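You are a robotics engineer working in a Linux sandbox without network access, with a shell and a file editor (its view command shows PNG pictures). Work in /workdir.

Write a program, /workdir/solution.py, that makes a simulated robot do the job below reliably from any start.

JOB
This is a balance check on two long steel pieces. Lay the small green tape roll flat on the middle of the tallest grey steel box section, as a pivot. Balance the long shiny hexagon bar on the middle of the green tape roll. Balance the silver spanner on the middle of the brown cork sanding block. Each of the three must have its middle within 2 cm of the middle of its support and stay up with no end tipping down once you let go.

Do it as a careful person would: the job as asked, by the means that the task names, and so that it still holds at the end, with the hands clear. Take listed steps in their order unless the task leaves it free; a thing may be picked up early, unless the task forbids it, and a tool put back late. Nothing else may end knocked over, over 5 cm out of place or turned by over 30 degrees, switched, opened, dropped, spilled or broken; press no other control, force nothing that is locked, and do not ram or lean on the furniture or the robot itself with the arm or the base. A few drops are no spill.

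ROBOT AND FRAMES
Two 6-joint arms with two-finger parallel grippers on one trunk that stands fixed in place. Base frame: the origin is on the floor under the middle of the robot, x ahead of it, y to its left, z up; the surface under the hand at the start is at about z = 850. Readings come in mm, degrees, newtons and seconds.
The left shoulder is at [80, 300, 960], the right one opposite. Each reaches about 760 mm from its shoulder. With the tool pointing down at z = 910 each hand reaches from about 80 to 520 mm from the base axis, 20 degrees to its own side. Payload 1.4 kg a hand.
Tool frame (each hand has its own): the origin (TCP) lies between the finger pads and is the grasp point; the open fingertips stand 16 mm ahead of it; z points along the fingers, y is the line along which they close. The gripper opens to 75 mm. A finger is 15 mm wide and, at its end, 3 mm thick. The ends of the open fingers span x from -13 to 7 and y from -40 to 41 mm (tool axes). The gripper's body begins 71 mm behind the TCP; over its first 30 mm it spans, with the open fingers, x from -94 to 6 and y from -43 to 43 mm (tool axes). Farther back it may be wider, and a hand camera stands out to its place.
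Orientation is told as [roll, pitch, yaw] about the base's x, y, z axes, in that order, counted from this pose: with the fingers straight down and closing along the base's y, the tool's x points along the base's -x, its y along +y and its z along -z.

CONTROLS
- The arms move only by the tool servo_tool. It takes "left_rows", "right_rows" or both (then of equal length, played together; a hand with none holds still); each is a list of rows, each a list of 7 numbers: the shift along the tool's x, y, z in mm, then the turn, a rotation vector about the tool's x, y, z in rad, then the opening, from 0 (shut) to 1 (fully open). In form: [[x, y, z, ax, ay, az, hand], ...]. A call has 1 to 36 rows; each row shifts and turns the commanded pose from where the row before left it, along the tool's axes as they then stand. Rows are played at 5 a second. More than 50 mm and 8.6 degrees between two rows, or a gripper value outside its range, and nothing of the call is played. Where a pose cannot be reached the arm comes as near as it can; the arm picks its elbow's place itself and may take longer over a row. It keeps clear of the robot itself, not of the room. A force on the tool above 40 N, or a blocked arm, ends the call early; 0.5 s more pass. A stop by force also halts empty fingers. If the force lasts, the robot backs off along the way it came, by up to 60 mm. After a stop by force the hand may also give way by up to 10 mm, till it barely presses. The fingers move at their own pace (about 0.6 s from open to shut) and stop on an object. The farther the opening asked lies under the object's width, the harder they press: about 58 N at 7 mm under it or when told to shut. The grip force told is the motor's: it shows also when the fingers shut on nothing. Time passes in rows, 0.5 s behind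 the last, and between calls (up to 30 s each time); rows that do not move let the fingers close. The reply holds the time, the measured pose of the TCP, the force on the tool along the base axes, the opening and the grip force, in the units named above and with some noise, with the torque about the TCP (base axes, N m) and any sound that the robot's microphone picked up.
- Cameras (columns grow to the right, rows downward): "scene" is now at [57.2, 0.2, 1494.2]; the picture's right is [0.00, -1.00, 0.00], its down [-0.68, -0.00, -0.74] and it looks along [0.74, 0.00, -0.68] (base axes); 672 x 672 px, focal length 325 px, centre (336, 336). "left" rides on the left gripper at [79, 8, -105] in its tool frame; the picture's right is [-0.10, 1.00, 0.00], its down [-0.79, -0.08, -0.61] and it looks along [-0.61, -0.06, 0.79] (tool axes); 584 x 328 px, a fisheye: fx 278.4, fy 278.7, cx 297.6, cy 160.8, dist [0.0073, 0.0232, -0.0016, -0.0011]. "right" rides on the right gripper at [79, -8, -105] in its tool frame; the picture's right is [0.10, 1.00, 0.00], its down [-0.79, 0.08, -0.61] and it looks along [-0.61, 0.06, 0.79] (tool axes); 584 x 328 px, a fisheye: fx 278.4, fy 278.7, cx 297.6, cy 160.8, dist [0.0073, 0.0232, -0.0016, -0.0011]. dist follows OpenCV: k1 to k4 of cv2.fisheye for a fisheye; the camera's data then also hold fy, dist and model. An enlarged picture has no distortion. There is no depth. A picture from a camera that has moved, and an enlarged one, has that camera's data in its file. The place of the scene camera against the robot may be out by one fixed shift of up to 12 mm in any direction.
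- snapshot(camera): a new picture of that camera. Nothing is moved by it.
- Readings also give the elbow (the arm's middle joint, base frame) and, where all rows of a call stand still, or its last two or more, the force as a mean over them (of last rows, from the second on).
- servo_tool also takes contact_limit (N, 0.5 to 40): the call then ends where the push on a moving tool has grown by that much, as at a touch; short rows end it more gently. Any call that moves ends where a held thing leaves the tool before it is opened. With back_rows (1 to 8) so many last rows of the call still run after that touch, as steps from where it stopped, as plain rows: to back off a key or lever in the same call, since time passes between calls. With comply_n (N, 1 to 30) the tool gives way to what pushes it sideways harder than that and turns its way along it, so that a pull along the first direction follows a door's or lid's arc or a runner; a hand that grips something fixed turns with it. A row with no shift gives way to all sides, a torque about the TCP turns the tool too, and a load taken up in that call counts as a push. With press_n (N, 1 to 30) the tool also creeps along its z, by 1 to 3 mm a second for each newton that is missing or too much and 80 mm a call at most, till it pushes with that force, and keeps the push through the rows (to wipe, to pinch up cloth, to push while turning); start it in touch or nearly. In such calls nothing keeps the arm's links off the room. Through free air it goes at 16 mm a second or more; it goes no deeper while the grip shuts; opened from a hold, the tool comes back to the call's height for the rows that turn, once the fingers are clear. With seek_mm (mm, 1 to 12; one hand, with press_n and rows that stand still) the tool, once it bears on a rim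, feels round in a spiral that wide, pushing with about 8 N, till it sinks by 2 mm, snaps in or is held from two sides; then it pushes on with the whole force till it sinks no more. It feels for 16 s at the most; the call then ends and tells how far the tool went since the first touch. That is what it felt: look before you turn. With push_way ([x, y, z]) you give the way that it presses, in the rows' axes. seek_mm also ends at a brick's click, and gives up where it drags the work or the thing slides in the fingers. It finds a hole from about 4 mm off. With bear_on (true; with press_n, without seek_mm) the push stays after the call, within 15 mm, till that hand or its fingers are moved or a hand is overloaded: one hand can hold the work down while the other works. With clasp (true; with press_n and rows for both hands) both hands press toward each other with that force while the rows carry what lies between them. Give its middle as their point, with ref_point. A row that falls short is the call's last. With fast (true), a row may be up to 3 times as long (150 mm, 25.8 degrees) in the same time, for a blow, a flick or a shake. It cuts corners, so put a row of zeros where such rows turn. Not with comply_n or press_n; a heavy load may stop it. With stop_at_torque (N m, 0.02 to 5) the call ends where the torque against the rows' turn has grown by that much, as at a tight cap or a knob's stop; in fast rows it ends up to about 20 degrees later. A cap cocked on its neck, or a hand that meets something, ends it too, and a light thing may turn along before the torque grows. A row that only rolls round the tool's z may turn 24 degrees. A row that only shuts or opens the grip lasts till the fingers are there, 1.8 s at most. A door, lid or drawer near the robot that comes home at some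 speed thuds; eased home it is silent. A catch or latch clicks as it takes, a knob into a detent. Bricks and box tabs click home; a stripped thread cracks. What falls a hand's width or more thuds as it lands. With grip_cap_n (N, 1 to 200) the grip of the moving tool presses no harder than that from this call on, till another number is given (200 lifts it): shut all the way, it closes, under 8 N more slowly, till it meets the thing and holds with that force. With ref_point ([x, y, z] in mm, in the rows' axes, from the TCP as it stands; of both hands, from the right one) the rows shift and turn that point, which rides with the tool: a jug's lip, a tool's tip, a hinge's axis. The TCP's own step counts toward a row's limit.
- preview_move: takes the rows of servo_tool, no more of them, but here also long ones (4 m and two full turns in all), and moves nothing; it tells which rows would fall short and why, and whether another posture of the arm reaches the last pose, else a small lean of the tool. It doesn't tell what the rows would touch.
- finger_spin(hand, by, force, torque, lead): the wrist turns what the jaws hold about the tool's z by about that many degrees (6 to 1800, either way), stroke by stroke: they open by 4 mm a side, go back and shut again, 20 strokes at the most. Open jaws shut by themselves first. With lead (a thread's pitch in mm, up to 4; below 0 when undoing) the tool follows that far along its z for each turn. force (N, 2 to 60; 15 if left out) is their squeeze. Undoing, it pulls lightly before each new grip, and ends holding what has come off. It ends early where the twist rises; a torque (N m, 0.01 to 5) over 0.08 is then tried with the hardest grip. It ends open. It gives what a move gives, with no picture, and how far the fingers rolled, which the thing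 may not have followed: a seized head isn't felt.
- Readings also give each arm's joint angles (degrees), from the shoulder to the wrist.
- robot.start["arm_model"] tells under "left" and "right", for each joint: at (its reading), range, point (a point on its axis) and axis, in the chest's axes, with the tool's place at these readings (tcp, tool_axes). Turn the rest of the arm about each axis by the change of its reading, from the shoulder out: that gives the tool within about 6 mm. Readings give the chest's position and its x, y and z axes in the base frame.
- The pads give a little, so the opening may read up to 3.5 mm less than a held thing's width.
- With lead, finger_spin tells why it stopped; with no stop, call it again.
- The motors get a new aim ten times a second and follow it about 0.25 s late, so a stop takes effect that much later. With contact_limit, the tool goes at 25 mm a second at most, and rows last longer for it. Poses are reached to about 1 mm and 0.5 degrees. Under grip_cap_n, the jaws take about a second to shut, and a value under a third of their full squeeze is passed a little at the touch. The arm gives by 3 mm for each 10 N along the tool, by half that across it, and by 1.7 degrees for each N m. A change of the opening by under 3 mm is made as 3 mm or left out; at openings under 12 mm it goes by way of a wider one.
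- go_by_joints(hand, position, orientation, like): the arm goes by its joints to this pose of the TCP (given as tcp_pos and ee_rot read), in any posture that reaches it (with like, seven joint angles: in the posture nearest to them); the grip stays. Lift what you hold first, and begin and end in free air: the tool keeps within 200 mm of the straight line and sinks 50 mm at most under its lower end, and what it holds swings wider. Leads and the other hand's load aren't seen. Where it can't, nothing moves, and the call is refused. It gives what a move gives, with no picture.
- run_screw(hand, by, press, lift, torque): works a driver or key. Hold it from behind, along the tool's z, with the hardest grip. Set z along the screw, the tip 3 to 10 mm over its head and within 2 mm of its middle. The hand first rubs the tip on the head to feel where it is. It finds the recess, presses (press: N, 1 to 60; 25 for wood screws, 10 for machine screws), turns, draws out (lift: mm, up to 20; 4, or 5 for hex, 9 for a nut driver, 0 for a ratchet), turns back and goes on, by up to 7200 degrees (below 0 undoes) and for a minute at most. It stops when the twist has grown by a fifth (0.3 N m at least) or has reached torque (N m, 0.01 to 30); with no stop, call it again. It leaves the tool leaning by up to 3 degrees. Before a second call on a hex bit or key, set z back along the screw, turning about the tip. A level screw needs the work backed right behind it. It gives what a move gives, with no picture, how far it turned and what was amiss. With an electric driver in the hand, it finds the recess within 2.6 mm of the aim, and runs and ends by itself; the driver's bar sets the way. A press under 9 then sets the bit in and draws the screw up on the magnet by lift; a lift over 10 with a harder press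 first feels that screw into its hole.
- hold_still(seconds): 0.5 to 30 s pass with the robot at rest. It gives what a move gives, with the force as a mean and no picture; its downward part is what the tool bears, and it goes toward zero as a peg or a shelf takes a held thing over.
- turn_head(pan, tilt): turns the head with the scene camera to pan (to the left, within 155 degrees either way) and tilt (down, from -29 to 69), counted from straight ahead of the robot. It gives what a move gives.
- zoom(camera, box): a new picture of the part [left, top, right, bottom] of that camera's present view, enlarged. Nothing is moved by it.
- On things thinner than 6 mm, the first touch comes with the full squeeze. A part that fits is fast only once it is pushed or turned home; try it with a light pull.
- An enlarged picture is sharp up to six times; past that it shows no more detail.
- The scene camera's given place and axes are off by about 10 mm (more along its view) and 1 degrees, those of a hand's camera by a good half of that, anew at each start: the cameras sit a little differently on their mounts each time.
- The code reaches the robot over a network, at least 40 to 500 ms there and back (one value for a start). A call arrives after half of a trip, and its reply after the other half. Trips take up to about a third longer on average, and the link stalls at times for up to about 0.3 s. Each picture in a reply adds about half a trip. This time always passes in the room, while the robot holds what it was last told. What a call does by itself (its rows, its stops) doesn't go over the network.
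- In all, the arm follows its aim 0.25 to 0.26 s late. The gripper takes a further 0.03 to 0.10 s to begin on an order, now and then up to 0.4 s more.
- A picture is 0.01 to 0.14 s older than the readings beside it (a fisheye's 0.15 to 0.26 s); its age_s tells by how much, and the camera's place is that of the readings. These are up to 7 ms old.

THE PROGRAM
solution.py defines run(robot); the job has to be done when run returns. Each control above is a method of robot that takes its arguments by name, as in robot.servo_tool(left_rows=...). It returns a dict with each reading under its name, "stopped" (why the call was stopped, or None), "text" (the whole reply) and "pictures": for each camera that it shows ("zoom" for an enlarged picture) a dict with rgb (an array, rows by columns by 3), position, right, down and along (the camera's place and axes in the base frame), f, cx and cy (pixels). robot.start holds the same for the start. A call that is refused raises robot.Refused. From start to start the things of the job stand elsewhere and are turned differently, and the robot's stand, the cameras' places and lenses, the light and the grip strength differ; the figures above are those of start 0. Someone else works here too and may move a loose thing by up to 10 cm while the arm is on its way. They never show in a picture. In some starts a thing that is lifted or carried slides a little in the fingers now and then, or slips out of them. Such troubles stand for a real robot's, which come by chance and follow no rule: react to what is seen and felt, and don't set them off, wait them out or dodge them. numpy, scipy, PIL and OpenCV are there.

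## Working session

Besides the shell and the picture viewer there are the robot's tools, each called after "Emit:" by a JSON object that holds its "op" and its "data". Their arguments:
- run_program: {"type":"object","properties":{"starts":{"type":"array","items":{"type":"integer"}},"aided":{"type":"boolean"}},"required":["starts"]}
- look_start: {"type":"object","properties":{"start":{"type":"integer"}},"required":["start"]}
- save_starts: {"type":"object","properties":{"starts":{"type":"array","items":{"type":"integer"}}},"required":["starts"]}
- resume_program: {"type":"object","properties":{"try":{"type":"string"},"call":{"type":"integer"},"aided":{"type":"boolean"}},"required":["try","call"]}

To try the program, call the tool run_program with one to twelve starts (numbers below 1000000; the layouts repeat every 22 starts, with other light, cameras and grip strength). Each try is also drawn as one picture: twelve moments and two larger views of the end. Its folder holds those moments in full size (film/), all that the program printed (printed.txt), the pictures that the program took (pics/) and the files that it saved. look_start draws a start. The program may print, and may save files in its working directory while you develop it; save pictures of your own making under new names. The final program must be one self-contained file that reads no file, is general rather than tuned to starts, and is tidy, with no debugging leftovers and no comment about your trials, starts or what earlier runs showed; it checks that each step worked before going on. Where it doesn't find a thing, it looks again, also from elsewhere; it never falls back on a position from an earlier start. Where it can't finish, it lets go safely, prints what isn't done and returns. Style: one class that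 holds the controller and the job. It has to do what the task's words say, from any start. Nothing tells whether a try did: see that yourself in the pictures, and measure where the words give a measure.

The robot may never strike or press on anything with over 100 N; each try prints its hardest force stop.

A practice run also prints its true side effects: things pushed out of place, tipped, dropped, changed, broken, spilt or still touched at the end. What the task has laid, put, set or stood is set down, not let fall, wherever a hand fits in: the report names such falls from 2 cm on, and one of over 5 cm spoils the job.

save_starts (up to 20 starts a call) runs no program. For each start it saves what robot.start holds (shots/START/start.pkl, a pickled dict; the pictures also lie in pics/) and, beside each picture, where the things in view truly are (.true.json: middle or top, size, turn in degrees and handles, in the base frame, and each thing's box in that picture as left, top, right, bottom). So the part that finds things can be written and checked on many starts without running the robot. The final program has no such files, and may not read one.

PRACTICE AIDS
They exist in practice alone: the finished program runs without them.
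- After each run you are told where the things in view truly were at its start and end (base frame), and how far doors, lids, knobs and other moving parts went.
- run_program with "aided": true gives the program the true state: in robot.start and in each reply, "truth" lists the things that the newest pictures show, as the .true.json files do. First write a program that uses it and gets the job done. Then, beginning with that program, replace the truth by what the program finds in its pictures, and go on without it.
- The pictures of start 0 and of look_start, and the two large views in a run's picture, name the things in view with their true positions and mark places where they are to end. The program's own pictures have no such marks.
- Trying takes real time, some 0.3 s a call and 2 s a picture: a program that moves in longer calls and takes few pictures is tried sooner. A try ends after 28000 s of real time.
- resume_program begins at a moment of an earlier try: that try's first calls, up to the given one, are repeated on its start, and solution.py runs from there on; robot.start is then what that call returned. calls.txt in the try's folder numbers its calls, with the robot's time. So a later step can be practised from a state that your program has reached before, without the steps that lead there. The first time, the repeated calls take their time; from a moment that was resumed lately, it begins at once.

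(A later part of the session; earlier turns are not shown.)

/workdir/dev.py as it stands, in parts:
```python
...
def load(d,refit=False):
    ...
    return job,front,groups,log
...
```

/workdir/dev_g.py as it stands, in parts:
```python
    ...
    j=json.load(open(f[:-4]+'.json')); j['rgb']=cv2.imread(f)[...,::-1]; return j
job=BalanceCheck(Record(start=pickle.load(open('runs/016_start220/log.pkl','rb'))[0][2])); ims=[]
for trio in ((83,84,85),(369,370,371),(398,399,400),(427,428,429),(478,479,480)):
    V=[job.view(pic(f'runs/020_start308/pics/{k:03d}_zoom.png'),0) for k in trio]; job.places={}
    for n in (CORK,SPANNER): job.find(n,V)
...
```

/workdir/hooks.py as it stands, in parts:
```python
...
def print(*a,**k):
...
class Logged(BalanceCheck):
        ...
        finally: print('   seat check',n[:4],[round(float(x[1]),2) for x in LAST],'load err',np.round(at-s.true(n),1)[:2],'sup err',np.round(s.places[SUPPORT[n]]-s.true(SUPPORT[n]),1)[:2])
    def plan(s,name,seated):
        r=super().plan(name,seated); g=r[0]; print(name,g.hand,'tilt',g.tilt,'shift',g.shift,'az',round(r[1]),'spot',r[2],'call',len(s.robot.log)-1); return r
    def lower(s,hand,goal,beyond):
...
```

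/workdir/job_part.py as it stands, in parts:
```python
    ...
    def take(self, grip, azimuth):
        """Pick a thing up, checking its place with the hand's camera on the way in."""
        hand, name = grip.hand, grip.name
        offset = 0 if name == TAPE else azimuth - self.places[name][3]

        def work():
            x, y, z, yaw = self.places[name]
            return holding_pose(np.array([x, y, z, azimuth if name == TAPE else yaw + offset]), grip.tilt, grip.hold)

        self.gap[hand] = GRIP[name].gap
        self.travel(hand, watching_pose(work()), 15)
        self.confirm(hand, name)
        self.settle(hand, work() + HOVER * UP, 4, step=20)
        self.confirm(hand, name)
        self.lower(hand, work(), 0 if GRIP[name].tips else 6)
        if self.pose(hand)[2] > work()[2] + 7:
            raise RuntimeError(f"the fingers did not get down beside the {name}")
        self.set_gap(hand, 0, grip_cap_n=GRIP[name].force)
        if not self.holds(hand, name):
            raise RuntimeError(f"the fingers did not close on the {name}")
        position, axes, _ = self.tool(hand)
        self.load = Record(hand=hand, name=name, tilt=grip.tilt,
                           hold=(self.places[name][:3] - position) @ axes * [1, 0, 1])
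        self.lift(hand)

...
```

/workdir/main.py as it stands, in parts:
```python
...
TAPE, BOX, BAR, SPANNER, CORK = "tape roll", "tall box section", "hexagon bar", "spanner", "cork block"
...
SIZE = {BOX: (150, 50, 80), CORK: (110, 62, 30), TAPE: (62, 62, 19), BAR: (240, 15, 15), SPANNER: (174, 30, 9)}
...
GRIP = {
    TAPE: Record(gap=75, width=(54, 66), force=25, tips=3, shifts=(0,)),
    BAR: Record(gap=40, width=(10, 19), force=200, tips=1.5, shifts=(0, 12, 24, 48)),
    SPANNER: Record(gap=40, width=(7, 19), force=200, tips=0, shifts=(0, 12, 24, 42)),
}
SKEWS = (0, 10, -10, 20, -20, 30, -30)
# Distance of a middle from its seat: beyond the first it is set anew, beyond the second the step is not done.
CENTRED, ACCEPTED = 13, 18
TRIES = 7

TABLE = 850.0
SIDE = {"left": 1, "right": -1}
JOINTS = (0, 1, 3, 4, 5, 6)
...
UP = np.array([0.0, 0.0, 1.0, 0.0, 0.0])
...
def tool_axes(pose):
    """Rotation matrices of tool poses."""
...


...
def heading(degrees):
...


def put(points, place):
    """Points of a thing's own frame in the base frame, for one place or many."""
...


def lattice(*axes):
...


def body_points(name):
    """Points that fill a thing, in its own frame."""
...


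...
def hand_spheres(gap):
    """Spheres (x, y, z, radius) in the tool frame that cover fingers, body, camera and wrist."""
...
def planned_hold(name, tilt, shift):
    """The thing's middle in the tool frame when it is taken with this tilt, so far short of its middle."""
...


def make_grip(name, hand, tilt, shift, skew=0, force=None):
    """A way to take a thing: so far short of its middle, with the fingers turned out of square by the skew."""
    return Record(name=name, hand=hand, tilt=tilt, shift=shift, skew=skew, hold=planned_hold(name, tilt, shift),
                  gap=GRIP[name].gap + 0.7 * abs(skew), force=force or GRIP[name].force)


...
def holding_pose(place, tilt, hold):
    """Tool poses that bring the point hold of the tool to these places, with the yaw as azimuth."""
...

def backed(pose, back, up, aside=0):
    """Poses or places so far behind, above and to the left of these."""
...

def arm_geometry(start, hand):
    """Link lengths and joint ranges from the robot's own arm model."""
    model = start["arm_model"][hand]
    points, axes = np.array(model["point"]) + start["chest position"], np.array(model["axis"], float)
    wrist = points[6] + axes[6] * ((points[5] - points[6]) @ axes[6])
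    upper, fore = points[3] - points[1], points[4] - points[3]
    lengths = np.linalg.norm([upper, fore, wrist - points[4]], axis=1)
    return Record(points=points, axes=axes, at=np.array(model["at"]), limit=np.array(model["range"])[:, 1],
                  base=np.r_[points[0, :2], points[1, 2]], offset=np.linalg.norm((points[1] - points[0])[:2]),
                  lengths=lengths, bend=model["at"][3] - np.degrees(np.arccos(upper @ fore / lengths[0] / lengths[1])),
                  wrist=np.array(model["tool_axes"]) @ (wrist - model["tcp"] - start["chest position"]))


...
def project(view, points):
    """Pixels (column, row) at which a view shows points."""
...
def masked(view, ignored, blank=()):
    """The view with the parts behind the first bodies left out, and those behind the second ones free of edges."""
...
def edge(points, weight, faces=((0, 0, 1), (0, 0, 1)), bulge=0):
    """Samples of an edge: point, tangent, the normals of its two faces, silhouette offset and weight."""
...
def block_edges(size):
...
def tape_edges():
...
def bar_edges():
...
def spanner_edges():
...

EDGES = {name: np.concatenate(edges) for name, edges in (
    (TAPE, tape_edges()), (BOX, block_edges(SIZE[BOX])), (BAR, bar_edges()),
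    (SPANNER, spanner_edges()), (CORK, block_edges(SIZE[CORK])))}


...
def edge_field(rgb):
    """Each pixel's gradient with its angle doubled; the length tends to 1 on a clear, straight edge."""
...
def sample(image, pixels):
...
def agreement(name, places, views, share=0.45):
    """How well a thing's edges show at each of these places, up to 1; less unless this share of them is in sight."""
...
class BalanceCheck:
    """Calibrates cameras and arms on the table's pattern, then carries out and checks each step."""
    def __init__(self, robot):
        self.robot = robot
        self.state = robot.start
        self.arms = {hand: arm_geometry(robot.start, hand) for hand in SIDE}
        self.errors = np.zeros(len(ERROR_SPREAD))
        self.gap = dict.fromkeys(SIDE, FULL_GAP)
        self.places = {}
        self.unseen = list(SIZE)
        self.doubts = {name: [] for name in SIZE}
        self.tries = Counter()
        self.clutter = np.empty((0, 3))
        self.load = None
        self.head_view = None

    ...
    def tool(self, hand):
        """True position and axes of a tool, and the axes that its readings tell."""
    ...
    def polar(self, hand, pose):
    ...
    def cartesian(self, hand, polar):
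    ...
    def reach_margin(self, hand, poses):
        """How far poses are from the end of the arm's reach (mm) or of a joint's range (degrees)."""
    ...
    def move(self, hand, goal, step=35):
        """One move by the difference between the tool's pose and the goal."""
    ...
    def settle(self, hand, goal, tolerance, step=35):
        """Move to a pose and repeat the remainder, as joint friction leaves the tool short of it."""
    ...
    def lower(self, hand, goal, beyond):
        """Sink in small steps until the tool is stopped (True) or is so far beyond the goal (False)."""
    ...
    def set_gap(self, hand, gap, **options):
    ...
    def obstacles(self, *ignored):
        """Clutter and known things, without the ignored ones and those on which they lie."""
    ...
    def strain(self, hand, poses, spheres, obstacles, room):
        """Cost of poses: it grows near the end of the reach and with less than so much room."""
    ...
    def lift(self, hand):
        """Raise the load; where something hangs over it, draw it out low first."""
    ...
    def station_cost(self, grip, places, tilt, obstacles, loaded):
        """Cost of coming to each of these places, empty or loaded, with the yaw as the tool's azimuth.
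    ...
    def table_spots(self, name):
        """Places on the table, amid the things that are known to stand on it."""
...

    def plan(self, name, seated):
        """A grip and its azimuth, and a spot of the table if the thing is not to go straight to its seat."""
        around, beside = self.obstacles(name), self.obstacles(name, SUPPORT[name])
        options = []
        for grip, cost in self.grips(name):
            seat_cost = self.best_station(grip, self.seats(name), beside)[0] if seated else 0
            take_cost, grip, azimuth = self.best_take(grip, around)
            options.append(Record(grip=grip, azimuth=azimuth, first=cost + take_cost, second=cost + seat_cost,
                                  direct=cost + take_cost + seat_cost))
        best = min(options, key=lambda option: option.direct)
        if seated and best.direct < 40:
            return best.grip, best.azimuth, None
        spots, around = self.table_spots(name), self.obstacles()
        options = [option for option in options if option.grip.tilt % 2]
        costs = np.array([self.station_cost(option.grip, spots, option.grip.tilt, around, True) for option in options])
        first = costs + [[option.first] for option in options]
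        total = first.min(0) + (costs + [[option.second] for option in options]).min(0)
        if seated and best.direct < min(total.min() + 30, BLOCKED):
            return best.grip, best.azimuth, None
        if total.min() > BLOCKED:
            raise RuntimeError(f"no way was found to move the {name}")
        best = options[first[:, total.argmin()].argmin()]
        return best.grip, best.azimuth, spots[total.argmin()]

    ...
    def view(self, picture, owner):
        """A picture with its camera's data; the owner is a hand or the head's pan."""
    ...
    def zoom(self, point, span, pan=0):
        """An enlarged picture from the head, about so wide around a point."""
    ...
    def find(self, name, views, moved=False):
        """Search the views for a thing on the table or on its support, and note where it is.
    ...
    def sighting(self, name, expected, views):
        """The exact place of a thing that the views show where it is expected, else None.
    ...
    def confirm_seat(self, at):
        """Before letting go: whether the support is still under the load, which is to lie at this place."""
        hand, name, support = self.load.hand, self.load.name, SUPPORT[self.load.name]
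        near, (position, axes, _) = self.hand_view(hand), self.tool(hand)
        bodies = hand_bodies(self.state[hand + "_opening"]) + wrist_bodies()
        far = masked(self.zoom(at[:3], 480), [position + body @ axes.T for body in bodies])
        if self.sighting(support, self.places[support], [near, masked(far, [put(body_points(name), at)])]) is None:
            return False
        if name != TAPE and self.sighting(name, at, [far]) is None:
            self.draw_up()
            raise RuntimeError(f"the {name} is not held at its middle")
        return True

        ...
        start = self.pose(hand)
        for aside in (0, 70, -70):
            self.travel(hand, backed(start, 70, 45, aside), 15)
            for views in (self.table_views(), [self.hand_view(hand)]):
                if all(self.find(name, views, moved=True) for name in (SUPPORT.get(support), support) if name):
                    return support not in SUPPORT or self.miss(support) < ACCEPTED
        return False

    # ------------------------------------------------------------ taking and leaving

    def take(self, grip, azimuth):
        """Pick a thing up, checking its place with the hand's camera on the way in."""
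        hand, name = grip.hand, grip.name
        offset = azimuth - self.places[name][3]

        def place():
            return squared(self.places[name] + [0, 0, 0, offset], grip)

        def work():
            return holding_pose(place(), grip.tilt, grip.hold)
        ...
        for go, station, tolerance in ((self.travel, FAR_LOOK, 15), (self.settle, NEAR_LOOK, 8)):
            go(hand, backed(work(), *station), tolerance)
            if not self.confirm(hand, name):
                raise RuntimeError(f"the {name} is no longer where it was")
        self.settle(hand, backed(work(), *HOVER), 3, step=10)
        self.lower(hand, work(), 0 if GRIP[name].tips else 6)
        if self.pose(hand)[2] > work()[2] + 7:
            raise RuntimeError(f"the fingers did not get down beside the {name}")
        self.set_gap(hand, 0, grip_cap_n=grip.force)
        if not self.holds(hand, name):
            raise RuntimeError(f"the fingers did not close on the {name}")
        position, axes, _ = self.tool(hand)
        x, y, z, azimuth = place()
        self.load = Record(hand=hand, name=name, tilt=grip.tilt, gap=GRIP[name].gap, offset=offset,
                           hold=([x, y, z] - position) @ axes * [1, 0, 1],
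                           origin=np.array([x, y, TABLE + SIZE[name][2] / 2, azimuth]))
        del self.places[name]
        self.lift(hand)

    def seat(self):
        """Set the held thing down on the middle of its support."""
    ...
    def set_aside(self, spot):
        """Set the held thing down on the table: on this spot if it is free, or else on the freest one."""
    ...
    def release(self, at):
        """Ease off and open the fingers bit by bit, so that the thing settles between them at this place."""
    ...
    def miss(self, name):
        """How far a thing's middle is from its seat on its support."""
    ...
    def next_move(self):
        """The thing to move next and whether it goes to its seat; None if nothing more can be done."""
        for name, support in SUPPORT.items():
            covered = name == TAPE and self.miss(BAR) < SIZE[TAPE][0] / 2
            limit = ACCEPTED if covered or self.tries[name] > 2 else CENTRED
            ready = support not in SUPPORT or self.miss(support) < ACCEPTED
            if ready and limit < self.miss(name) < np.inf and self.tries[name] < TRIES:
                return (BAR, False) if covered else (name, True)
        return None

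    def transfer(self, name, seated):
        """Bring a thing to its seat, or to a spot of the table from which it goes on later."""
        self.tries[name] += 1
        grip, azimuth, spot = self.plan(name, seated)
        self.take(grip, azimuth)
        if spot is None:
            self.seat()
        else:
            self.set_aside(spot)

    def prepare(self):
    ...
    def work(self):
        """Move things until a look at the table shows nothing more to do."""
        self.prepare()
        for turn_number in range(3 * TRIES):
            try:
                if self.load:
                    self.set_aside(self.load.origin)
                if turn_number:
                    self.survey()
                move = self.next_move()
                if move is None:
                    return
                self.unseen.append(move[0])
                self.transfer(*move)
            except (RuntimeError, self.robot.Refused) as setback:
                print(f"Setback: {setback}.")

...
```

View /workdir/view/a.png

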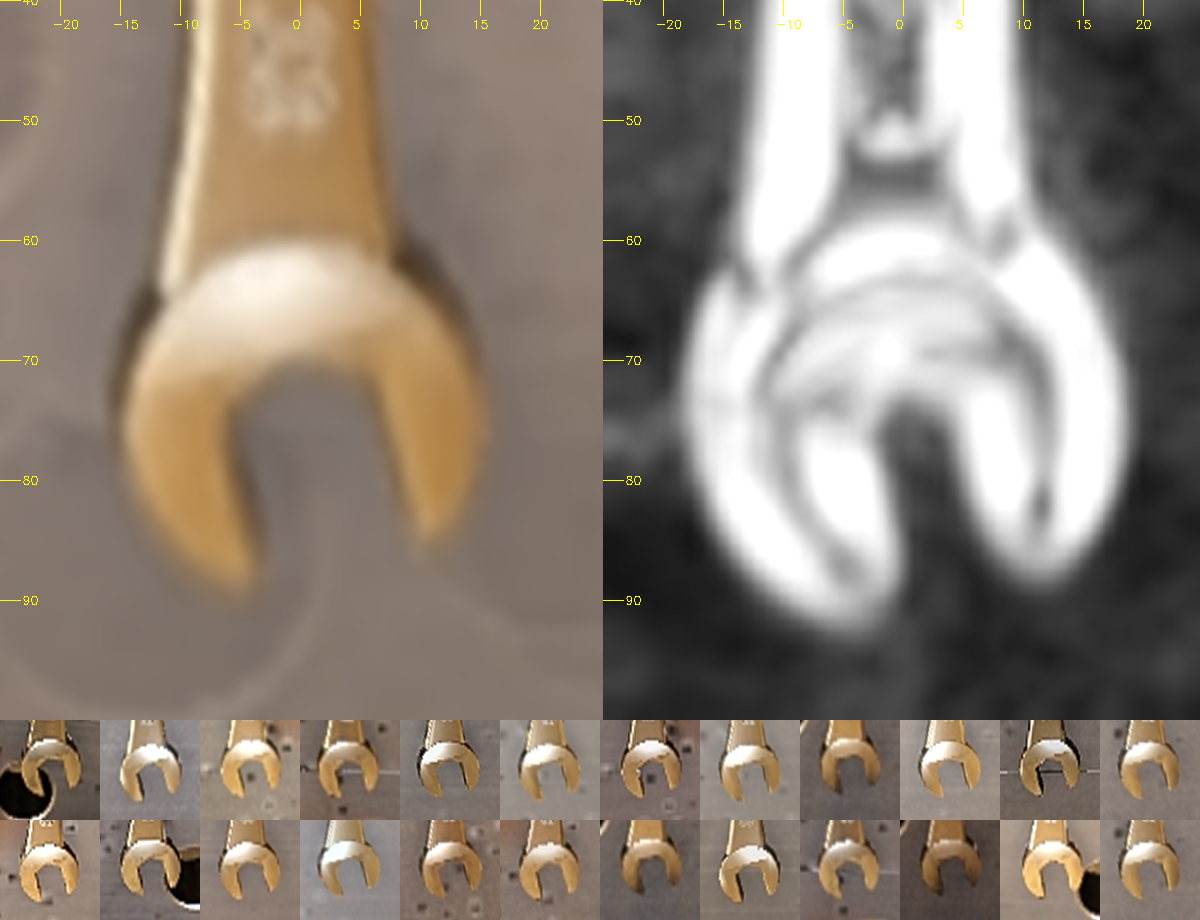

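```bash
cd /workdir && cat > dev_jaw2.py <<'E'
from dev import *
pat,meta=pickle.load(open('jaw.pkl','rb'))
def jaw_edges(lean):
    return [edge(put(np.linspace([1, y, 0], [12, y, 0], 7), [75, 0, 1, lean]), 1) for y in (-6.5, 6.5)]
EDGES['up']=np.concatenate(jaw_edges(15)); EDGES['down']=np.concatenate(jaw_edges(-15))
def test(p,views,R=2):
    places=p+lattice(range(-R,R+1),range(-R,R+1),[0],[0])
    return [agreement(n,places,views).max() for n in('up','down')]
out=[]
for m in meta:
    views=[Record(**v,edges=edge_field(v['rgb']),open=np.ones(v['rgb'].shape[:2],np.float32)) for v in m['views']]
    u,d=test(m['place'],views); out.append((round(u-d,2),round(u,2),round(d,2),m['d'][5:],m['call'],m['place'].round().tolist()))
out.sort()
for o in out[:14]: print(o)
print(np.median([o[0] for o in out]))
def pic(f):
    j=json.load(open(f[:-4]+'.json')); j['rgb']=cv2.imread(f)[...,::-1]; return j
job=BalanceCheck(Record(start=pickle.load(open('runs/016_start220/log.pkl','rb'))[0][2]))
for trio in ((83,84,85),(369,370,371),(398,399,400),(427,428,429),(478,479,480)):
    V=[job.view(pic(f'runs/020_start308/pics/{k:03d}_zoom.png'),0) for k in trio]; job.places={}
    for n in (CORK,SPANNER): job.find(n,V)
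    print(trio,job.places[SPANNER].round(),np.round(test(job.places[SPANNER],V),2))
# reach
T=np.array([(-75,0,0),(-90,105,0),(-55,145,15),(0,170,30),(0,170,0),(55,145,0),(90,105,0),(75,0,0)],float)
print(job.arms['left'].base)
for t in (15,21,27,33,39):
    ok=[]
    for R in range(200,700,10):
        P=np.array([[job.arms['left'].base[0]+R+s,job.arms['left'].base[1],857+h,0,t+dt] for s,h,dt in T])
        if job.reach_margin('left',P).min()>8: ok.append(R)
    print(t,ok[:1],ok[-1:])
E
OMP_NUM_THREADS=1 python dev_jaw2.py
```

```text
(np.float64(-0.56), np.float64(0.29), np.float64(0.85), '019_start255', 478, [474.0, 344.0, 882.0, 5.0])
(np.float64(0.3), np.float64(0.55), np.float64(0.24), '019_start206', 101, [654.0, 132.0, 854.0, 0.0])
(np.float64(0.3), np.float64(0.56), np.float64(0.27), '018_start250', 75, [654.0, 139.0, 854.0, -0.0])
(np.float64(0.3), np.float64(0.57), np.float64(0.27), '019_start206', 75, [653.0, 133.0, 854.0, -0.0])
(np.float64(0.3), np.float64(0.59), np.float64(0.29), '017_start250', 75, [652.0, 139.0, 854.0, -0.0])
(np.float64(0.32), np.float64(0.54), np.float64(0.22), '018_start250', 147, [654.0, 139.0, 854.0, 0.0])
(np.float64(0.33), np.float64(0.58), np.float64(0.25), '017_start250', 142, [652.0, 139.0, 854.0, -0.0])
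(np.float64(0.34), np.float64(0.58), np.float64(0.24), '017_start250', 117, [652.0, 139.0, 854.0, -0.0])
(np.float64(0.34), np.float64(0.62), np.float64(0.27), '018_start250', 118, [654.0, 139.0, 854.0, 0.0])
(np.float64(0.35), np.float64(0.6), np.float64(0.26), '019_start206', 127, [653.0, 133.0, 854.0, -0.0])
(np.float64(0.4), np.float64(0.6), np.float64(0.2), '016_start224', 179, [571.0, 77.0, 854.0, -0.0])
(np.float64(0.4), np.float64(0.61), np.float64(0.21), '016_start224', 75, [571.0, 77.0, 854.0, -0.0])
(np.float64(0.42), np.float64(0.6), np.float64(0.18), '016_start224', 127, [571.0, 77.0, 854.0, -0.0])
(np.float64(0.44), np.float64(0.7), np.float64(0.26), '018_start252', 91, [632.0, 145.0, 854.0, 1.0])
0.55
(83, 84, 85) [610. 134. 854.   5.] [0.77 0.22]
(369, 370, 371) [610. 134. 854.   5.] [0.76 0.21]
(398, 399, 400) [553. 176. 854.  10.] [0.76 0.13]
(427, 428, 429) [513. 284. 854.  -6.] [0.27 0.84]
(478, 479, 480) [567. 439. 884.  10.] [0.13 0.89]
[ 60.  299.9 959.9]
15 [300] [390]
21 [320] [420]
27 [350] [440]
33 [380] [470]
39 [410] [500]
```

```bash
cd /workdir && python - <<'E'
s=open('main.py').read()
def rep(a,b):
    global s
    assert s.count(a)==1,(a,s.count(a)); s=s.replace(a,b)
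rep("width=(7, 19), force=200, tips=0","width=(7, 24), force=200, tips=0")
rep("""SKEWS = (0, 10, -10, 20, -20, 30, -30)
""","""SKEWS = (0, 10, -10, 20, -20, 30, -30)
# The spanner is turned over by its ring, which swivels in a loose grip and is led along an arch:
# so far ahead of the middle and so high, with so much more tilt of the tool.
RING, LOOSE = 75, 3
ARCH = ((-RING, 0, 0), (-90, 105, 0), (-55, 145, 15), (0, 170, 30), (0, 170, 0), (55, 145, 0), (90, 105, 0),
        (RING, 0, 0))
""")
rep("""def arm_geometry(start, hand):
""","""def arch_poses(places, tilt):
    \"\"\"Tool poses that lead the ring over a spanner at these places, from the near end to the far one.\"\"\"
    hold = planned_hold(SPANNER, tilt, 0)
    return np.stack([holding_pose(backed(places, -ahead, up), tilt + lean, hold) for ahead, up, lean in ARCH])


def arm_geometry(start, hand):
""")
rep("""EDGES = {name: np.concatenate(edges) for name, edges in (
    (TAPE, tape_edges()), (BOX, block_edges(SIZE[BOX])), (BAR, bar_edges()),
    (SPANNER, spanner_edges()), (CORK, block_edges(SIZE[CORK])))}
""","""def jaw_edges(lean):
    \"\"\"The sides of the spanner's open jaw, which leans left or right with the face that is up.\"\"\"
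    return [edge(put(np.linspace([1, y, 0], [12, y, 0], 7), [75, 0, 1, lean]), 1) for y in (-6.5, 6.5)]


EDGES = {name: np.concatenate(edges) for name, edges in (
    (TAPE, tape_edges()), (BOX, block_edges(SIZE[BOX])), (BAR, bar_edges()), (SPANNER, spanner_edges()),
    (CORK, block_edges(SIZE[CORK])), ("left jaw", jaw_edges(15)), ("right jaw", jaw_edges(-15)))}
""")
rep("""        self.tries = Counter()
""","""        self.tries = Counter()
        self.jaw_leans = []
""")
rep("""    def plan(self, name, seated):
        \"\"\"A grip and its azimuth, and a spot of the table if the thing is not to go straight to its seat.\"\"\"
""","""    def turnings(self, places, shift, obstacles):
        \"\"\"Grips on the spanner's ring, each with the cost of turning it over at each of these places.\"\"\"
        for hand, tilt in product(SIDE, range(21, 40, 6)):
            grip = make_grip(SPANNER, hand, tilt, shift, force=LOOSE)
            arch = self.strain(hand, arch_poses(places, tilt), hand_spheres(grip.gap), obstacles, 25).max(0)
            yield grip, arch + self.station_cost(grip, places, tilt, obstacles, False)

    def plan(self, name, seated, spots):
        \"\"\"A grip and its azimuth, and one of the spots if the thing is not to go straight to its seat.\"\"\"
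""")
rep("""        spots, around = self.table_spots(name), self.obstacles()
        options = [option for option in options if option.grip.tilt % 2]
""","""        options, around = [option for option in options if option.grip.tilt % 2], self.obstacles()
""")
rep("""        if self.sighting(support, self.places[support], [near, masked(far, [put(body_points(name), at)])]) is None:
            return False
        if name != TAPE and self.sighting(name, at, [far]) is None:
""","""        body = put(body_points(name), at)
        if self.sighting(support, self.places[support], [near, masked(far, [body])]) is None:
            return False
        in_sight = sample(far.open, project(far, body)[None]).mean() > 0.2
        if name != TAPE and in_sight and self.sighting(name, at, [far]) is None:
""")
rep("""    # ------------------------------------------------------------ taking and leaving
""","""    def upside_down(self):
        \"\"\"Whether the spanner shows another face than at the first look, told by the lean of its jaw.\"\"\"
        place = self.places[SPANNER]
        places, views = place + lattice(range(-2, 3), range(-2, 3), [0], [0]), [self.zoom(place[:3], 480)]
        left, right = (agreement(jaw, places, views).max() for jaw in ("left jaw", "right jaw"))
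        self.jaw_leans.append(left - right)
        return self.jaw_leans[0] * self.jaw_leans[-1] < -0.05

    # ------------------------------------------------------------ taking and leaving
""")
rep("""    def transfer(self, name, seated):
        \"\"\"Bring a thing to its seat, or to a spot of the table from which it goes on later.\"\"\"
        self.tries[name] += 1
        grip, azimuth, spot = self.plan(name, seated)
        self.take(grip, azimuth)
        if spot is None:
            self.seat()
        else:
            self.set_aside(spot)
""","""    def transfer(self, name, seated, spots):
        \"\"\"Bring a thing to its seat, or to one of these spots of the table, from which it goes on later.\"\"\"
        grip, azimuth, spot = self.plan(name, seated, spots)
        self.take(grip, azimuth)
        if spot is None:
            self.seat()
        else:
            self.set_aside(spot)

    def turn_over(self, spots):
        \"\"\"Turn the spanner end over end where it lies, or else bring it to a spot with room for that.\"\"\"
        x, y, z, yaw = self.places[SPANNER]
        place, way = np.array([[x, y, z, (yaw + 90) % 180 - 90]]), 1 if heading(yaw)[0] > 0 else -1
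        grip, cost = min(self.turnings(place, way * RING, self.obstacles(SPANNER)), key=lambda option: option[1][0])
        if cost[0] > 25 or z > TABLE + 20:
            costs = np.min([cost for _, cost in self.turnings(spots, RING, self.obstacles())], 0)
            return self.transfer(SPANNER, False, spots[costs < costs.min() + 8])
        self.take(grip, place[0, 3])
        _, *arch, last = arch_poses(self.load.origin, grip.tilt)[::way]
        for pose in (*arch, last + 20 * UP):
            self.settle(grip.hand, pose, 11, step=10)
        self.lower(grip.hand, last, 0)
        self.release(np.array([x, y, z, yaw + 180]))
""")
rep("""                move = self.next_move()
                if move is None:
                    return
                self.unseen.append(move[0])
                self.transfer(*move)
""","""                name, seated = self.next_move()
                if name is None:
                    return
                self.unseen.append(name)
                self.tries[name] += 1
                if name == SPANNER and self.tries[name] < TRIES - 2 and self.upside_down():
                    self.turn_over(self.table_spots(name))
                else:
                    self.transfer(name, seated, self.table_spots(name))
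""")
rep("""                return (BAR, False) if covered else (name, True)
        return None
""","""                return (BAR, False) if covered else (name, True)
        return None, False
""")
rep("TRIES = 7","TRIES = 9")
open('main.py','w').write(s)
h=open('hooks.py').read()
h=h.replace("def plan(s,name,seated):\n        r=super().plan(name,seated); g=r[0]; print(name,g.hand,","def upside_down(s):\n        r=super().upside_down(); print('upside',r,np.round(s.jaw_leans,2),s.robot.T['spanner']['tilt']); return r\n    def plan(s,name,seated,spots):\n        r=super().plan(name,seated,spots); g=r[0]; print(name,g.hand,'skew',g.skew,")
open('hooks.py','w').write(h)
E
grep -n "limit = " main.py; cat scen_a.py | head -30
cat > scen_t.py <<'E'

_L=Logged
class Logged(_L):
    def next_move(s):
        return (SPANNER,True) if s.tries[SPANNER]<7 and s.miss(SPANNER)>CENTRED else (None,False)
    def upside_down(s):
        r=super().upside_down()
        if not getattr(s,'flipped',0):
            if s.jaw_leans[-1]<0: s.flipped=1; OUT.append('flipped'); return r
            return True
        return r
    def turn_over(s,spots):
        print('turn_over call',len(s.robot.log)-1,s.places[SPANNER].round()); super().turn_over(spots); OUT.append(f"turn_over -> tilt {s.robot.T['spanner']['tilt']}")
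E
cat main.py hooks.py scen_t.py > solution.py; python -c "import solution"
```

```text
1092:            limit = ACCEPTED if covered or self.tries[name] > 2 else CENTRED

_Logged=Logged
class Logged(_Logged):
    done=set()
    def set_down(s,place,tilt):
        n=s.load.name
        if place[2]>875 and ('off',n) not in s.done:
            s.done.add(('off',n)); way=s.places[BOX][3] if n==TAPE else place[3]+(180 if s.state['time']*10%2<1 else 0)
            place=place+np.r_[(15 if n==TAPE else 18)*heading(way),0]; print('FORCED off-centre',n)
        return super().set_down(place,tilt)
    def seat(s):
        n=s.load.name
        if ('moved',n) not in s.done:
            s.done.add(('moved',n)); d=np.r_[70*heading(np.random.default_rng(int(s.state['time']*10)).uniform(0,360)),0]; print('FORCED belief shift',n,d.round())
            for o in (SUPPORT[n],SUPPORT.get(SUPPORT[n])):
                if o: s.places[o]=s.places[o]+d
        return super().seat()
    def follow(s,hand,support):
        r=super().follow(hand,support); print('  follow',r); OUT.append(f'follow {support[:4]} {r}'); return r
```

Emit:
{"op": "run_program", "data": {"starts": [319,321], "aided": true}}

```text
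start 319: the program ran to its end; ended at 302 s after 185 calls; force stops 0; side effects: none; picture: runs/022_start319/film.png
truly, at the start (base frame, mm): insulating tape middle [425.0, -41.0, 859.0], turned -47.0 degrees; tall box section middle [550.0, -137.0, 890.0], turned 124.0 degrees; spanner middle [366.0, 274.0, 854.0], turned 0.0 degrees; sanding block middle [546.0, 446.0, 865.0], turned -82.0 degrees; hexagon bar middle [463.0, 164.0, 858.0], turned 0.0 degrees; square tube middle [600.0, -310.0, 870.0], turned -90.0 degrees; black tube clamp pad middle [646.0, 250.0, 951.0], slid to 0.0 (shut -10.0, open 48.0); black tube clamp head middle [644.0, 250.0, 995.0], turned to 0.0 degrees (shut -170.0, open 170.0); yellow arm clamp pad middle [649.0, -150.0, 912.0], slid to 0.0 (shut -20.0, open 48.0); locking bolt head middle [700.0, -450.0, 882.0], turned to 0.0 degrees (shut 0.0, open 360.0); black tube clamp screw middle [639.0, 250.0, 1127.0], turned to 0.0 degrees (shut -900.0, open 4320.0); yellow arm clamp screw middle [643.0, -150.0, 1097.0], turned to 0.0 degrees (shut -1800.0, open 4320.0); yellow arm clamp arm middle [724.0, -150.0, 969.0], slid to -0.0 (shut -88.0, open 64.0); angle stop middle [713.0, -450.0, 937.0], turned 0.0 degrees; scale stop middle [700.0, 550.0, 862.0], turned -90.0 degrees; wide box section middle [700.0, 50.0, 870.0], turned -90.0 degrees
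truly, at the end (base frame, mm): insulating tape middle [425.0, -41.0, 859.0], turned -47.0 degrees; tall box section middle [471.0, -190.0, 890.0], turned 134.0 degrees; spanner middle [546.0, 446.0, 882.0], turned 15.0 degrees; sanding block middle [546.0, 446.0, 865.0], turned -82.0 degrees; hexagon bar middle [463.0, 164.0, 858.0], turned 0.0 degrees
truly, parts that move: black tube clamp pad slides from -10 (shut) to 48 (open) mm: 0 at the start, 0 to 0 on the way, 0 at the end; black tube clamp head turns from -170 (shut) to 170 (open) degrees: 0 at the start, 0 to 0 on the way, 0 at the end; yellow arm clamp pad slides from -20 (shut) to 48 (open) mm: 0 at the start, 0 to 0 on the way, 0 at the end; locking bolt head turns from 0 (shut) to 360 (open) degrees: 0 at the start, 0 to 0 on the way, -0 at the end; black tube clamp screw turns from -900 (shut) to 4320 (open) degrees: 0 at the start, 0 to 0 on the way, 0 at the end; yellow arm clamp screw turns from -1800 (shut) to 4320 (open) degrees: 0 at the start, 0 to 0 on the way, 0 at the end; yellow arm clamp arm slides from -88 (shut) to 64 (open) mm: -0 at the start, -0 to -0 on the way, -0 at the end; black tube clamp arm slides from -106 (shut) to 64 (open) mm: 0 at the start, 0 to 0 on the way, 0 at the end
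['Setback: the left arm does not reach its pose.', 'Setback: the left arm does not reach its pose.', 'Setback: the left arm does not reach its pose.', 'Setback: the left arm does not reach its pose.', 'Setback: the left arm does not reach its pose.', 'Setback: the left arm does not reach its pose.', 'Not done: the tape roll was not seen to lie on the middle of the tall ', 'Not done: the hexagon bar was not seen to lie on the middle of the tap'] 8 [175.6, 210.9, 1.8]

start 321: the program ran to its end; ended at 414 s after 294 calls; force stops 0; side effects: none; picture: runs/022_start321/film.png
truly, at the start (base frame, mm): insulating tape middle [448.0, -300.0, 859.0], turned 109.0 degrees; tall box section middle [566.0, -322.0, 890.0], turned 72.0 degrees; spanner middle [487.0, 226.0, 854.0], turned 0.0 degrees; sanding block middle [474.0, 338.0, 865.0], turned -112.0 degrees; hexagon bar middle [466.0, 36.0, 858.0], turned 0.0 degrees; black tube clamp pad middle [696.0, 350.0, 951.0], slid to 0.0 (shut -10.0, open 48.0); black tube clamp head middle [694.0, 350.0, 995.0], turned to 0.0 degrees (shut -170.0, open 170.0); black tube clamp screw middle [689.0, 350.0, 1127.0], turned to 0.0 degrees (shut -900.0, open 4320.0); wide box section middle [750.0, 150.0, 870.0], turned -90.0 degrees; black tube clamp arm middle [823.0, 350.0, 1000.0], slid to 0.0 (shut -106.0, open 64.0)
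truly, at the end (base frame, mm): insulating tape middle [448.0, -300.0, 859.0], turned 109.0 degrees; tall box section middle [566.0, -322.0, 890.0], turned 72.0 degrees; spanner middle [473.0, 337.0, 882.0], turned 5.0 degrees; sanding block middle [474.0, 338.0, 865.0], turned -112.0 degrees; hexagon bar middle [466.0, 36.0, 858.0], turned 0.0 degrees
truly, parts that move: black tube clamp pad slides from -10 (shut) to 48 (open) mm: 0 at the start, 0 to 0 on the way, 0 at the end; black tube clamp head turns from -170 (shut) to 170 (open) degrees: 0 at the start, 0 to 0 on the way, 0 at the end; black tube clamp screw turns from -900 (shut) to 4320 (open) degrees: 0 at the start, 0 to 0 on the way, 0 at the end; black tube clamp arm slides from -106 (shut) to 64 (open) mm: 0 at the start, 0 to 0 on the way, 0 at the end; yellow arm clamp screw turns from -1800 (shut) to 4320 (open) degrees: 0 at the start, 0 to 0 on the way, 0 at the end; yellow arm clamp pad slides from -20 (shut) to 48 (open) mm: 0 at the start, 0 to 0 on the way, 0 at the end; yellow arm clamp arm slides from -88 (shut) to 64 (open) mm: -0 at the start, -0 to -0 on the way, -0 at the end; locking bolt head turns from 0 (shut) to 360 (open) degrees: 0 at the start, 0 to 0 on the way, 0 at the end
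['Setback: the fingers did not close on the spanner.', 'Setback: the fingers did not close on the spanner.', 'Setback: the fingers did not close on the spanner.', 'Setback: the fingers did not close on the spanner.', 'Setback: the fingers did not close on the spanner.', 'Setback: the fingers did not close on the spanner.', 'Not done: the tape roll was not seen to lie on the middle of the tall ', 'Not done: the hexagon bar was not seen to lie on the middle of the tap'] 8 [142.3, 338.2, 3.2]
```

```bash
cd /workdir && grep -v "  find" runs/022_start319/out.txt | head -24; echo; grep -v "  find" runs/022_start321/out.txt | head -24
cat > dev_tr.py <<'E'
import pickle,sys,numpy as np
log=pickle.load(open(sys.argv[1]+'/log.pkl','rb')); h=sys.argv[2]; T=None
for i,(n,k,r) in enumerate(log):
    for t in r.get('truth') or []:
        if t['name']=='spanner': T=t
    if int(sys.argv[3])<=i<=int(sys.argv[4]) and h+'_tcp_pos' in r and n=='servo_tool':
        rows=np.array(k.get(h+'_rows',[[0]*7]))
        print(i,k.get('tag')[:1],len(rows),np.round(r[h+'_tcp_pos']).astype(int).tolist(),np.round(r[h+'_ee_rot']).astype(int).tolist(),'F',np.round(r[h+'_contact_force']).astype(int).tolist(),'op',r[h+'_opening'],r[h+'_grasp_force'],'|',T and (T['centre'],T['yaw'],T['tilt'],T['foot_top_z']),str(r['stopped'] or '')[:40])
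E
python dev_tr.py runs/022_start319 left 74 84; python dev_tr.py runs/022_start321 left 76 100
```

```text
held [454, 477, 370, 293, 219, 135, 196, 303, 197, 234, 141, 243, 311, 120, 302, 215, 2544, 2696]
upside False [0.47] 1
turn_over call 76 [356. 274. 854.   0.]
Setback: the left arm does not reach its pose.
upside False [0.47 0.48] 1
turn_over call 86 [356. 275. 854.   0.]
Setback: the left arm does not reach its pose.
upside False [0.47 0.48 0.47] 1
turn_over call 97 [356. 274. 854.   0.]
Setback: the left arm does not reach its pose.
upside False [0.47 0.48 0.47 0.48] 1
turn_over call 107 [356. 274. 854.   0.]
Setback: the left arm does not reach its pose.
upside False [0.47 0.48 0.47 0.48 0.51] 1
turn_over call 118 [356. 275. 854.   0.]
Setback: the left arm does not reach its pose.
upside False [0.47 0.48 0.47 0.48 0.51 0.47] 1
turn_over call 129 [356. 275. 854.   0.]
Setback: the left arm does not reach its pose.
spanner left skew 0 tilt 21 shift 0 az 0 spot None call 139
   confirm span True 0.76 shift [0.2 0.6] err [-0.  -0.1] call 144
   confirm span True 0.75 shift [ 0.5 -0. ] err [ 0.5 -0.1] call 147
   lower True [ 0.4  0.3  1.3 -0.   0.1] n 7 Fz [2.5, 4.0, 7.5, 9.5]
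   confirm cork True 0.78 shift [-0.2  1.2] err [-0.1  1.1] call 163

held [447, 374, 297, 330, 267, 119, 359, 412, 182, 277, 96, 267, 290, 135, 202, 205, 2237, 2472]
upside False [0.53] 1
turn_over call 76 [490. 229. 854.   1.]
   confirm span True 0.70 shift [0.8 0.6] err [-0.   0.4] call 81
   confirm span True 0.76 shift [0.8 0.6] err [0.8 1. ] call 85
   lower True [-0.8  0.5 -0.9 -0.2  0.1] n 8 Fz [2.0, 3.5, 7.7, 9.9]
Setback: the fingers did not close on the spanner.
upside False [0.53 0.55] 1
turn_over call 105 [490. 229. 854.   1.]
   confirm span True 0.69 shift [0.5 0.6] err [-0.2  0.8] call 110
   confirm span True 0.72 shift [0.8 0.6] err [0.6 1.4] call 113
   lower True [ 1.9  0.1 -0.9 -0.2  0.6] n 8 Fz [2.7, 4.5, 7.7, 9.3]
Setback: the fingers did not close on the spanner.
upside False [0.53 0.55 0.53] 1
turn_over call 132 [490. 229. 854.   1.]
   confirm span True 0.69 shift [ 0.5 -0. ] err [-0.4 -0.2] call 137
   confirm span True 0.69 shift [1.  1.2] err [0.6 1. ] call 140
   lower True [-0.2 -0.1 -0.9 -0.3 -0. ] n 8 Fz [2.2, 4.0, 4.8, 8.3]
Setback: the fingers did not close on the spanner.
upside False [0.53 0.55 0.53 0.55] 1
turn_over call 159 [490. 228. 854.   1.]
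   confirm span True 0.69 shift [0.5 1.2] err [-0.3  0.7] call 164
   confirm span True 0.71 shift [ 0.8 -0.5] err [0.5 0.2] call 168
   lower True [ 0.5  1.1 -0.9  0.  -0.1] n 8 Fz [3.7, 3.7, 6.9, 9.3]
77  10 [175, 280, 1000] [1, -26, 2] F [1, 3, 3] op 40.1 0.0 | ([366.0, 274.0, 854.0], 0.0, 1, [848.0, 859.0]) 
78  1 [182, 269, 995] [0, -24, 1] F [-1, 0, -2] op 40.1 0.1 | ([366.0, 274.0, 854.0], 0.0, 1, [848.0, 859.0]) 
79  2 [186, 266, 968] [0, -25, 1] F [1, 1, 2] op 40.1 0.2 | ([366.0, 274.0, 854.0], 0.0, 1, [848.0, 859.0]) 
80  1 [186, 266, 968] [0, -25, 1] F [1, 1, 3] op 40.1 0.2 | ([366.0, 274.0, 854.0], 0.0, 1, [848.0, 859.0]) 
81  6 [186, 266, 1007] [-1, -25, 2] F [-1, -1, -5] op 40.1 0.0 | ([366.0, 274.0, 854.0], 0.0, 1, [848.0, 859.0]) 
82  10 [156, 538, 1004] [0, -18, 71] F [-2, -4, -5] op 40.1 0.1 | ([366.0, 274.0, 854.0], 0.0, 1, [848.0, 859.0]) 
77  12 [311, 208, 1001] [0, -31, 0] F [3, -2, 3] op 40.0 0.0 | ([487.0, 226.0, 854.0], 0.0, 1, [848.0, 859.0]) 
78  1 [306, 227, 991] [1, -30, 1] F [2, -4, 3] op 40.0 0.1 | ([487.0, 226.0, 854.0], 0.0, 1, [848.0, 859.0]) 
79  2 [306, 227, 939] [0, -32, 1] F [-1, -1, 3] op 40.0 0.0 | ([487.0, 226.0, 854.0], 0.0, 1, [848.0, 859.0]) 
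82  3 [380, 228, 889] [1, -30, 0] F [-6, 1, -1] op 40.0 0.0 | ([487.0, 226.0, 854.0], 0.0, 1, [848.0, 859.0]) 
83  1 [389, 228, 898] [0, -31, 0] F [-4, 0, 0] op 40.0 0.0 | ([487.0, 226.0, 854.0], 0.0, 1, [848.0, 859.0]) 
86  3 [401, 229, 880] [0, -30, 0] F [-3, 0, 0] op 40.0 0.1 | ([487.0, 226.0, 854.0], 0.0, 1, [848.0, 859.0]) 
87  1 [407, 227, 882] [0, -30, 0] F [-5, 2, 0] op 40.0 0.1 | ([487.0, 226.0, 854.0], 0.0, 1, [848.0, 859.0]) 
88 l 3 [412, 227, 879] [0, -31, 0] F [1, 0, 2] op 40.0 0.1 | ([487.0, 226.0, 854.0], 0.0, 1, [848.0, 859.0]) 
89 l 3 [407, 228, 870] [0, -31, 0] F [2, -1, 2] op 40.0 0.1 | ([487.0, 226.0, 854.0], 0.0, 1, [848.0, 859.0]) 
90 l 2 [406, 227, 867] [1, -30, 0] F [0, 0, 3] op 40.0 0.2 | ([487.0, 226.0, 854.0], 0.0, 1, [848.0, 859.0]) 
91 l 1 [405, 228, 864] [1, -30, 0] F [1, -1, 3] op 40.0 0.1 | ([487.0, 226.0, 854.0], 0.0, 1, [848.0, 859.0]) 
92 l 1 [404, 228, 862] [0, -30, 0] F [0, 0, 2] op 40.0 0.0 | ([487.0, 226.0, 854.0], 0.0, 1, [848.0, 859.0]) 
93 l 1 [404, 228, 861] [0, -30, 0] F [-2, 0, 4] op 39.9 0.0 | ([487.0, 226.0, 854.0], 0.0, 1, [848.0, 859.0]) 
94 l 1 [404, 228, 861] [0, -30, 0] F [-2, 0, 8] op 39.9 0.1 | ([487.0, 226.0, 854.0], 0.0, 1, [848.0, 859.0]) 
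95 l 1 [404, 228, 861] [0, -30, 0] F [-3, 1, 10] op 39.8 0.1 | ([487.0, 226.0, 854.0], 0.0, 1, [848.0, 859.0]) 
96  4 [405, 228, 861] [0, -30, 0] F [-2, 0, 9] op 37.2 2.5 | ([487.0, 226.0, 854.0], 0.0, 1, [848.0, 859.0]) 
97  4 [406, 225, 861] [-1, -31, 0] F [-4, -2, 8] op 52.1 0.2 | ([487.0, 226.0, 854.0], 0.0, 1, [848.0, 859.0]) 
98  6 [400, 228, 883] [2, -29, -1] F [0, 1, -2] op 52.4 0.1 | ([487.0, 226.0, 854.0], 0.0, 1, [848.0, 859.0]) 
99  3 [407, 226, 903] [1, -31, 0] F [4, -2, -2] op 52.4 0.0 | ([487.0, 226.0, 854.0], 0.0, 1, [848.0, 859.0]) 
100  3 [409, 226, 994] [1, -31, 0] F [-3, 1, -4] op 52.4 0.1 | ([487.0, 226.0, 854.0], 0.0, 1, [848.0, 859.0]) 
```

```bash
cd /workdir && python - <<'E'
s=open('main.py').read()
def rep(a,b):
    global s
    assert s.count(a)==1,(a,s.count(a)); s=s.replace(a,b)
rep("def make_grip(name, hand, tilt, shift, skew=0, force=None):","def make_grip(name, hand, tilt, shift, skew=0):")
rep("gap=GRIP[name].gap + 0.7 * abs(skew), force=force or GRIP[name].force)","gap=GRIP[name].gap + 0.7 * abs(skew))")
rep("make_grip(SPANNER, hand, tilt, shift, force=LOOSE)","make_grip(SPANNER, hand, tilt, shift)")
rep("grip_cap_n=grip.force","grip_cap_n=GRIP[name].force")
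rep("""        del self.places[name]
        self.lift(hand)
""","""        del self.places[name]
""")
rep('"""Pick a thing up, checking','"""Grip a thing, checking')
rep("""        self.take(grip, azimuth)
        if spot is None:""","""        self.take(grip, azimuth)
        self.lift(grip.hand)
        if spot is None:""")
rep("""        self.take(grip, place[0, 3])
""","""        self.take(grip, place[0, 3])
        self.set_gap(grip.hand, 0, grip_cap_n=LOOSE)
""")
open('main.py','w').write(s)
E
cat > scen_p.py <<'E'

def run(robot):
    job=BalanceCheck(robot); hand='left'; out=[]
    job.settle(hand, job.pose(hand)*(1-UP)+1000*UP,12)
    job.settle(hand,np.array([380,300,1000,0,20.]),12)
    for tilt,z,az in [(t,z,0) for t in (15,27,39) for z in (862,900,935,1000)]+[(27,935,40),(27,935,-40)]:
        lo,hi=60,300
        for _ in range(5):
            r=(lo+hi)/2
            goal=job.cartesian(hand,np.array([0,r,z,az,tilt],float)); p,a,told=job.tool(hand)
            row=[*map(float,(goal[:3]-p)@a),*map(float,Rotation.from_matrix(a.T@tool_axes(goal)).as_rotvec()),1.0]
            t=robot.preview_move(left_rows=[row])['text']
            ok='short' not in t.lower() or 'no row' in t.lower() or 'none' in t.lower()[:80]
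            if len(out)<1: print(r,ok,t[:300])
            if ok: hi=r
            else: lo=r
        goal=job.cartesian(hand,np.array([0,hi,z,az,tilt],float)); cam=goal[:3]+tool_axes(goal)@[79,0,-105]
        out.append((tilt,z,az,round(hi),round(job.polar(hand,cam)[1]),round(cam[2]),round(float(job.reach_margin(hand,goal)))))
    print(out)
E
cat main.py scen_p.py > solution.py
```

```text
(no output)
```

Emit:
{"op": "run_program", "data": {"starts": [319], "aided": true}}

```text
start 319: the program ran to its end; ended at 18 s after 72 calls; force stops 0; side effects: none; picture: runs/023_start319/film.png
truly, at the start (base frame, mm): insulating tape middle [425.0, -41.0, 859.0], turned -47.0 degrees; tall box section middle [550.0, -137.0, 890.0], turned 124.0 degrees; spanner middle [366.0, 274.0, 854.0], turned 0.0 degrees; sanding block middle [546.0, 446.0, 865.0], turned -82.0 degrees; hexagon bar middle [463.0, 164.0, 858.0], turned 0.0 degrees; square tube middle [600.0, -310.0, 870.0], turned -90.0 degrees; black tube clamp pad middle [646.0, 250.0, 951.0], slid to 0.0 (shut -10.0, open 48.0); black tube clamp head middle [644.0, 250.0, 995.0], turned to 0.0 degrees (shut -170.0, open 170.0); yellow arm clamp pad middle [649.0, -150.0, 912.0], slid to 0.0 (shut -20.0, open 48.0); locking bolt head middle [700.0, -450.0, 882.0], turned to 0.0 degrees (shut 0.0, open 360.0); black tube clamp screw middle [639.0, 250.0, 1127.0], turned to 0.0 degrees (shut -900.0, open 4320.0); yellow arm clamp screw middle [643.0, -150.0, 1097.0], turned to 0.0 degrees (shut -1800.0, open 4320.0); yellow arm clamp arm middle [724.0, -150.0, 969.0], slid to -0.0 (shut -88.0, open 64.0); angle stop middle [713.0, -450.0, 937.0], turned 0.0 degrees; scale stop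 middle [700.0, 550.0, 862.0], turned -90.0 degrees; wide box section middle [700.0, 50.0, 870.0], turned -90.0 degrees
truly, at the end (base frame, mm): insulating tape middle [425.0, -41.0, 859.0], turned -47.0 degrees; tall box section middle [550.0, -137.0, 890.0], turned 124.0 degrees; spanner middle [366.0, 274.0, 854.0], turned 0.0 degrees; sanding block middle [546.0, 446.0, 865.0], turned -82.0 degrees; hexagon bar middle [463.0, 164.0, 858.0], turned 0.0 degrees; square tube middle [600.0, -310.0, 870.0], turned -90.0 degrees; black tube clamp head middle [644.0, 250.0, 995.0], turned to 0.0 degrees (shut -170.0, open 170.0); black tube clamp pad middle [646.0, 250.0, 951.0], slid to 0.0 (shut -10.0, open 48.0); yellow arm clamp pad middle [649.0, -150.0, 912.0], slid to 0.0 (shut -20.0, open 48.0); black tube clamp screw middle [639.0, 250.0, 1127.0], turned to 0.0 degrees (shut -900.0, open 4320.0); locking bolt head middle [700.0, -450.0, 882.0], turned to 0.0 degrees (shut 0.0, open 360.0); yellow arm clamp screw middle [643.0, -150.0, 1097.0], turned to 0.0 degrees (shut -1800.0, open 4320.0); yellow arm clamp arm middle [724.0, -150.0, 969.0], slid to -0.0 (shut -88.0, open 64.0); angle stop middle [713.0, -450.0, 937.0], turned 0.0 degrees; black tube clamp arm middle [773.0, 250.0, 1000.0], slid to 0.0 (shut -106.0, open 64.0); black tube clamp middle [797.0, 250.0, 924.0], turned -90.0 degrees
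truly, parts that move: black tube clamp pad slides from -10 (shut) to 48 (open) mm: 0 at the start, 0 to 0 on the way, 0 at the end; black tube clamp head turns from -170 (shut) to 170 (open) degrees: 0 at the start, 0 to 0 on the way, 0 at the end; yellow arm clamp pad slides from -20 (shut) to 48 (open) mm: 0 at the start, 0 to 0 on the way, 0 at the end; locking bolt head turns from 0 (shut) to 360 (open) degrees: 0 at the start, 0 to 0 on the way, 0 at the end; black tube clamp screw turns from -900 (shut) to 4320 (open) degrees: 0 at the start, 0 to 0 on the way, 0 at the end; yellow arm clamp screw turns from -1800 (shut) to 4320 (open) degrees: 0 at the start, 0 to 0 on the way, 0 at the end; yellow arm clamp arm slides from -88 (shut) to 64 (open) mm: -0 at the start, -0 to -0 on the way, -0 at the end; black tube clamp arm slides from -106 (shut) to 64 (open) mm: 0 at the start, 0 to 0 on the way, 0 at the end
180.0 False left hand would fall short: row 1 (row 1: the arm would meet the robot's body; short by 25.0 mm and 1.0 degrees; no clear posture reaches the last pose from here; it does with the tool turned by [-10.0, 11.0, -3.0] degrees about the base axes)
240.0 True every row is in reach
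210.0 True every row is in reach
195.0 False left hand would fall short: row 1 (row 1: the arm would meet the robot's body; short by 6.0 mm and 0.0 degrees; no clear posture reaches the last pose from here; it does with the tool turned by [-14.0, 0.0, -4.0] degrees about the base axes)
202.5 True every row is in reach
[(15, 862, 0, 202, 99, 943, 6), (15, 900, 0, 188, 84, 981, 11), (15, 935, 0, 165, 62, 1016, 15), (15, 1000, 0, 68, 36, 1081, 1), (27, 862, 0, 210, 92, 920, -3), (27, 900, 0, 218, 99, 958, 6), (27, 935, 0, 195, 77, 993, 10), (27, 1000, 0, 68, 51, 1058, 4), (39, 862, 0, 202, 75, 894, -14), (39, 900, 0, 225, 98, 932, -4), (39, 935, 0, 225, 98, 967, 4), (39, 1000, 0, 150, 23, 1032, 15), (27, 935, 40, 112, 79, 993, 6), (27, 935, -40, 112, 79, 993, 6)]
```

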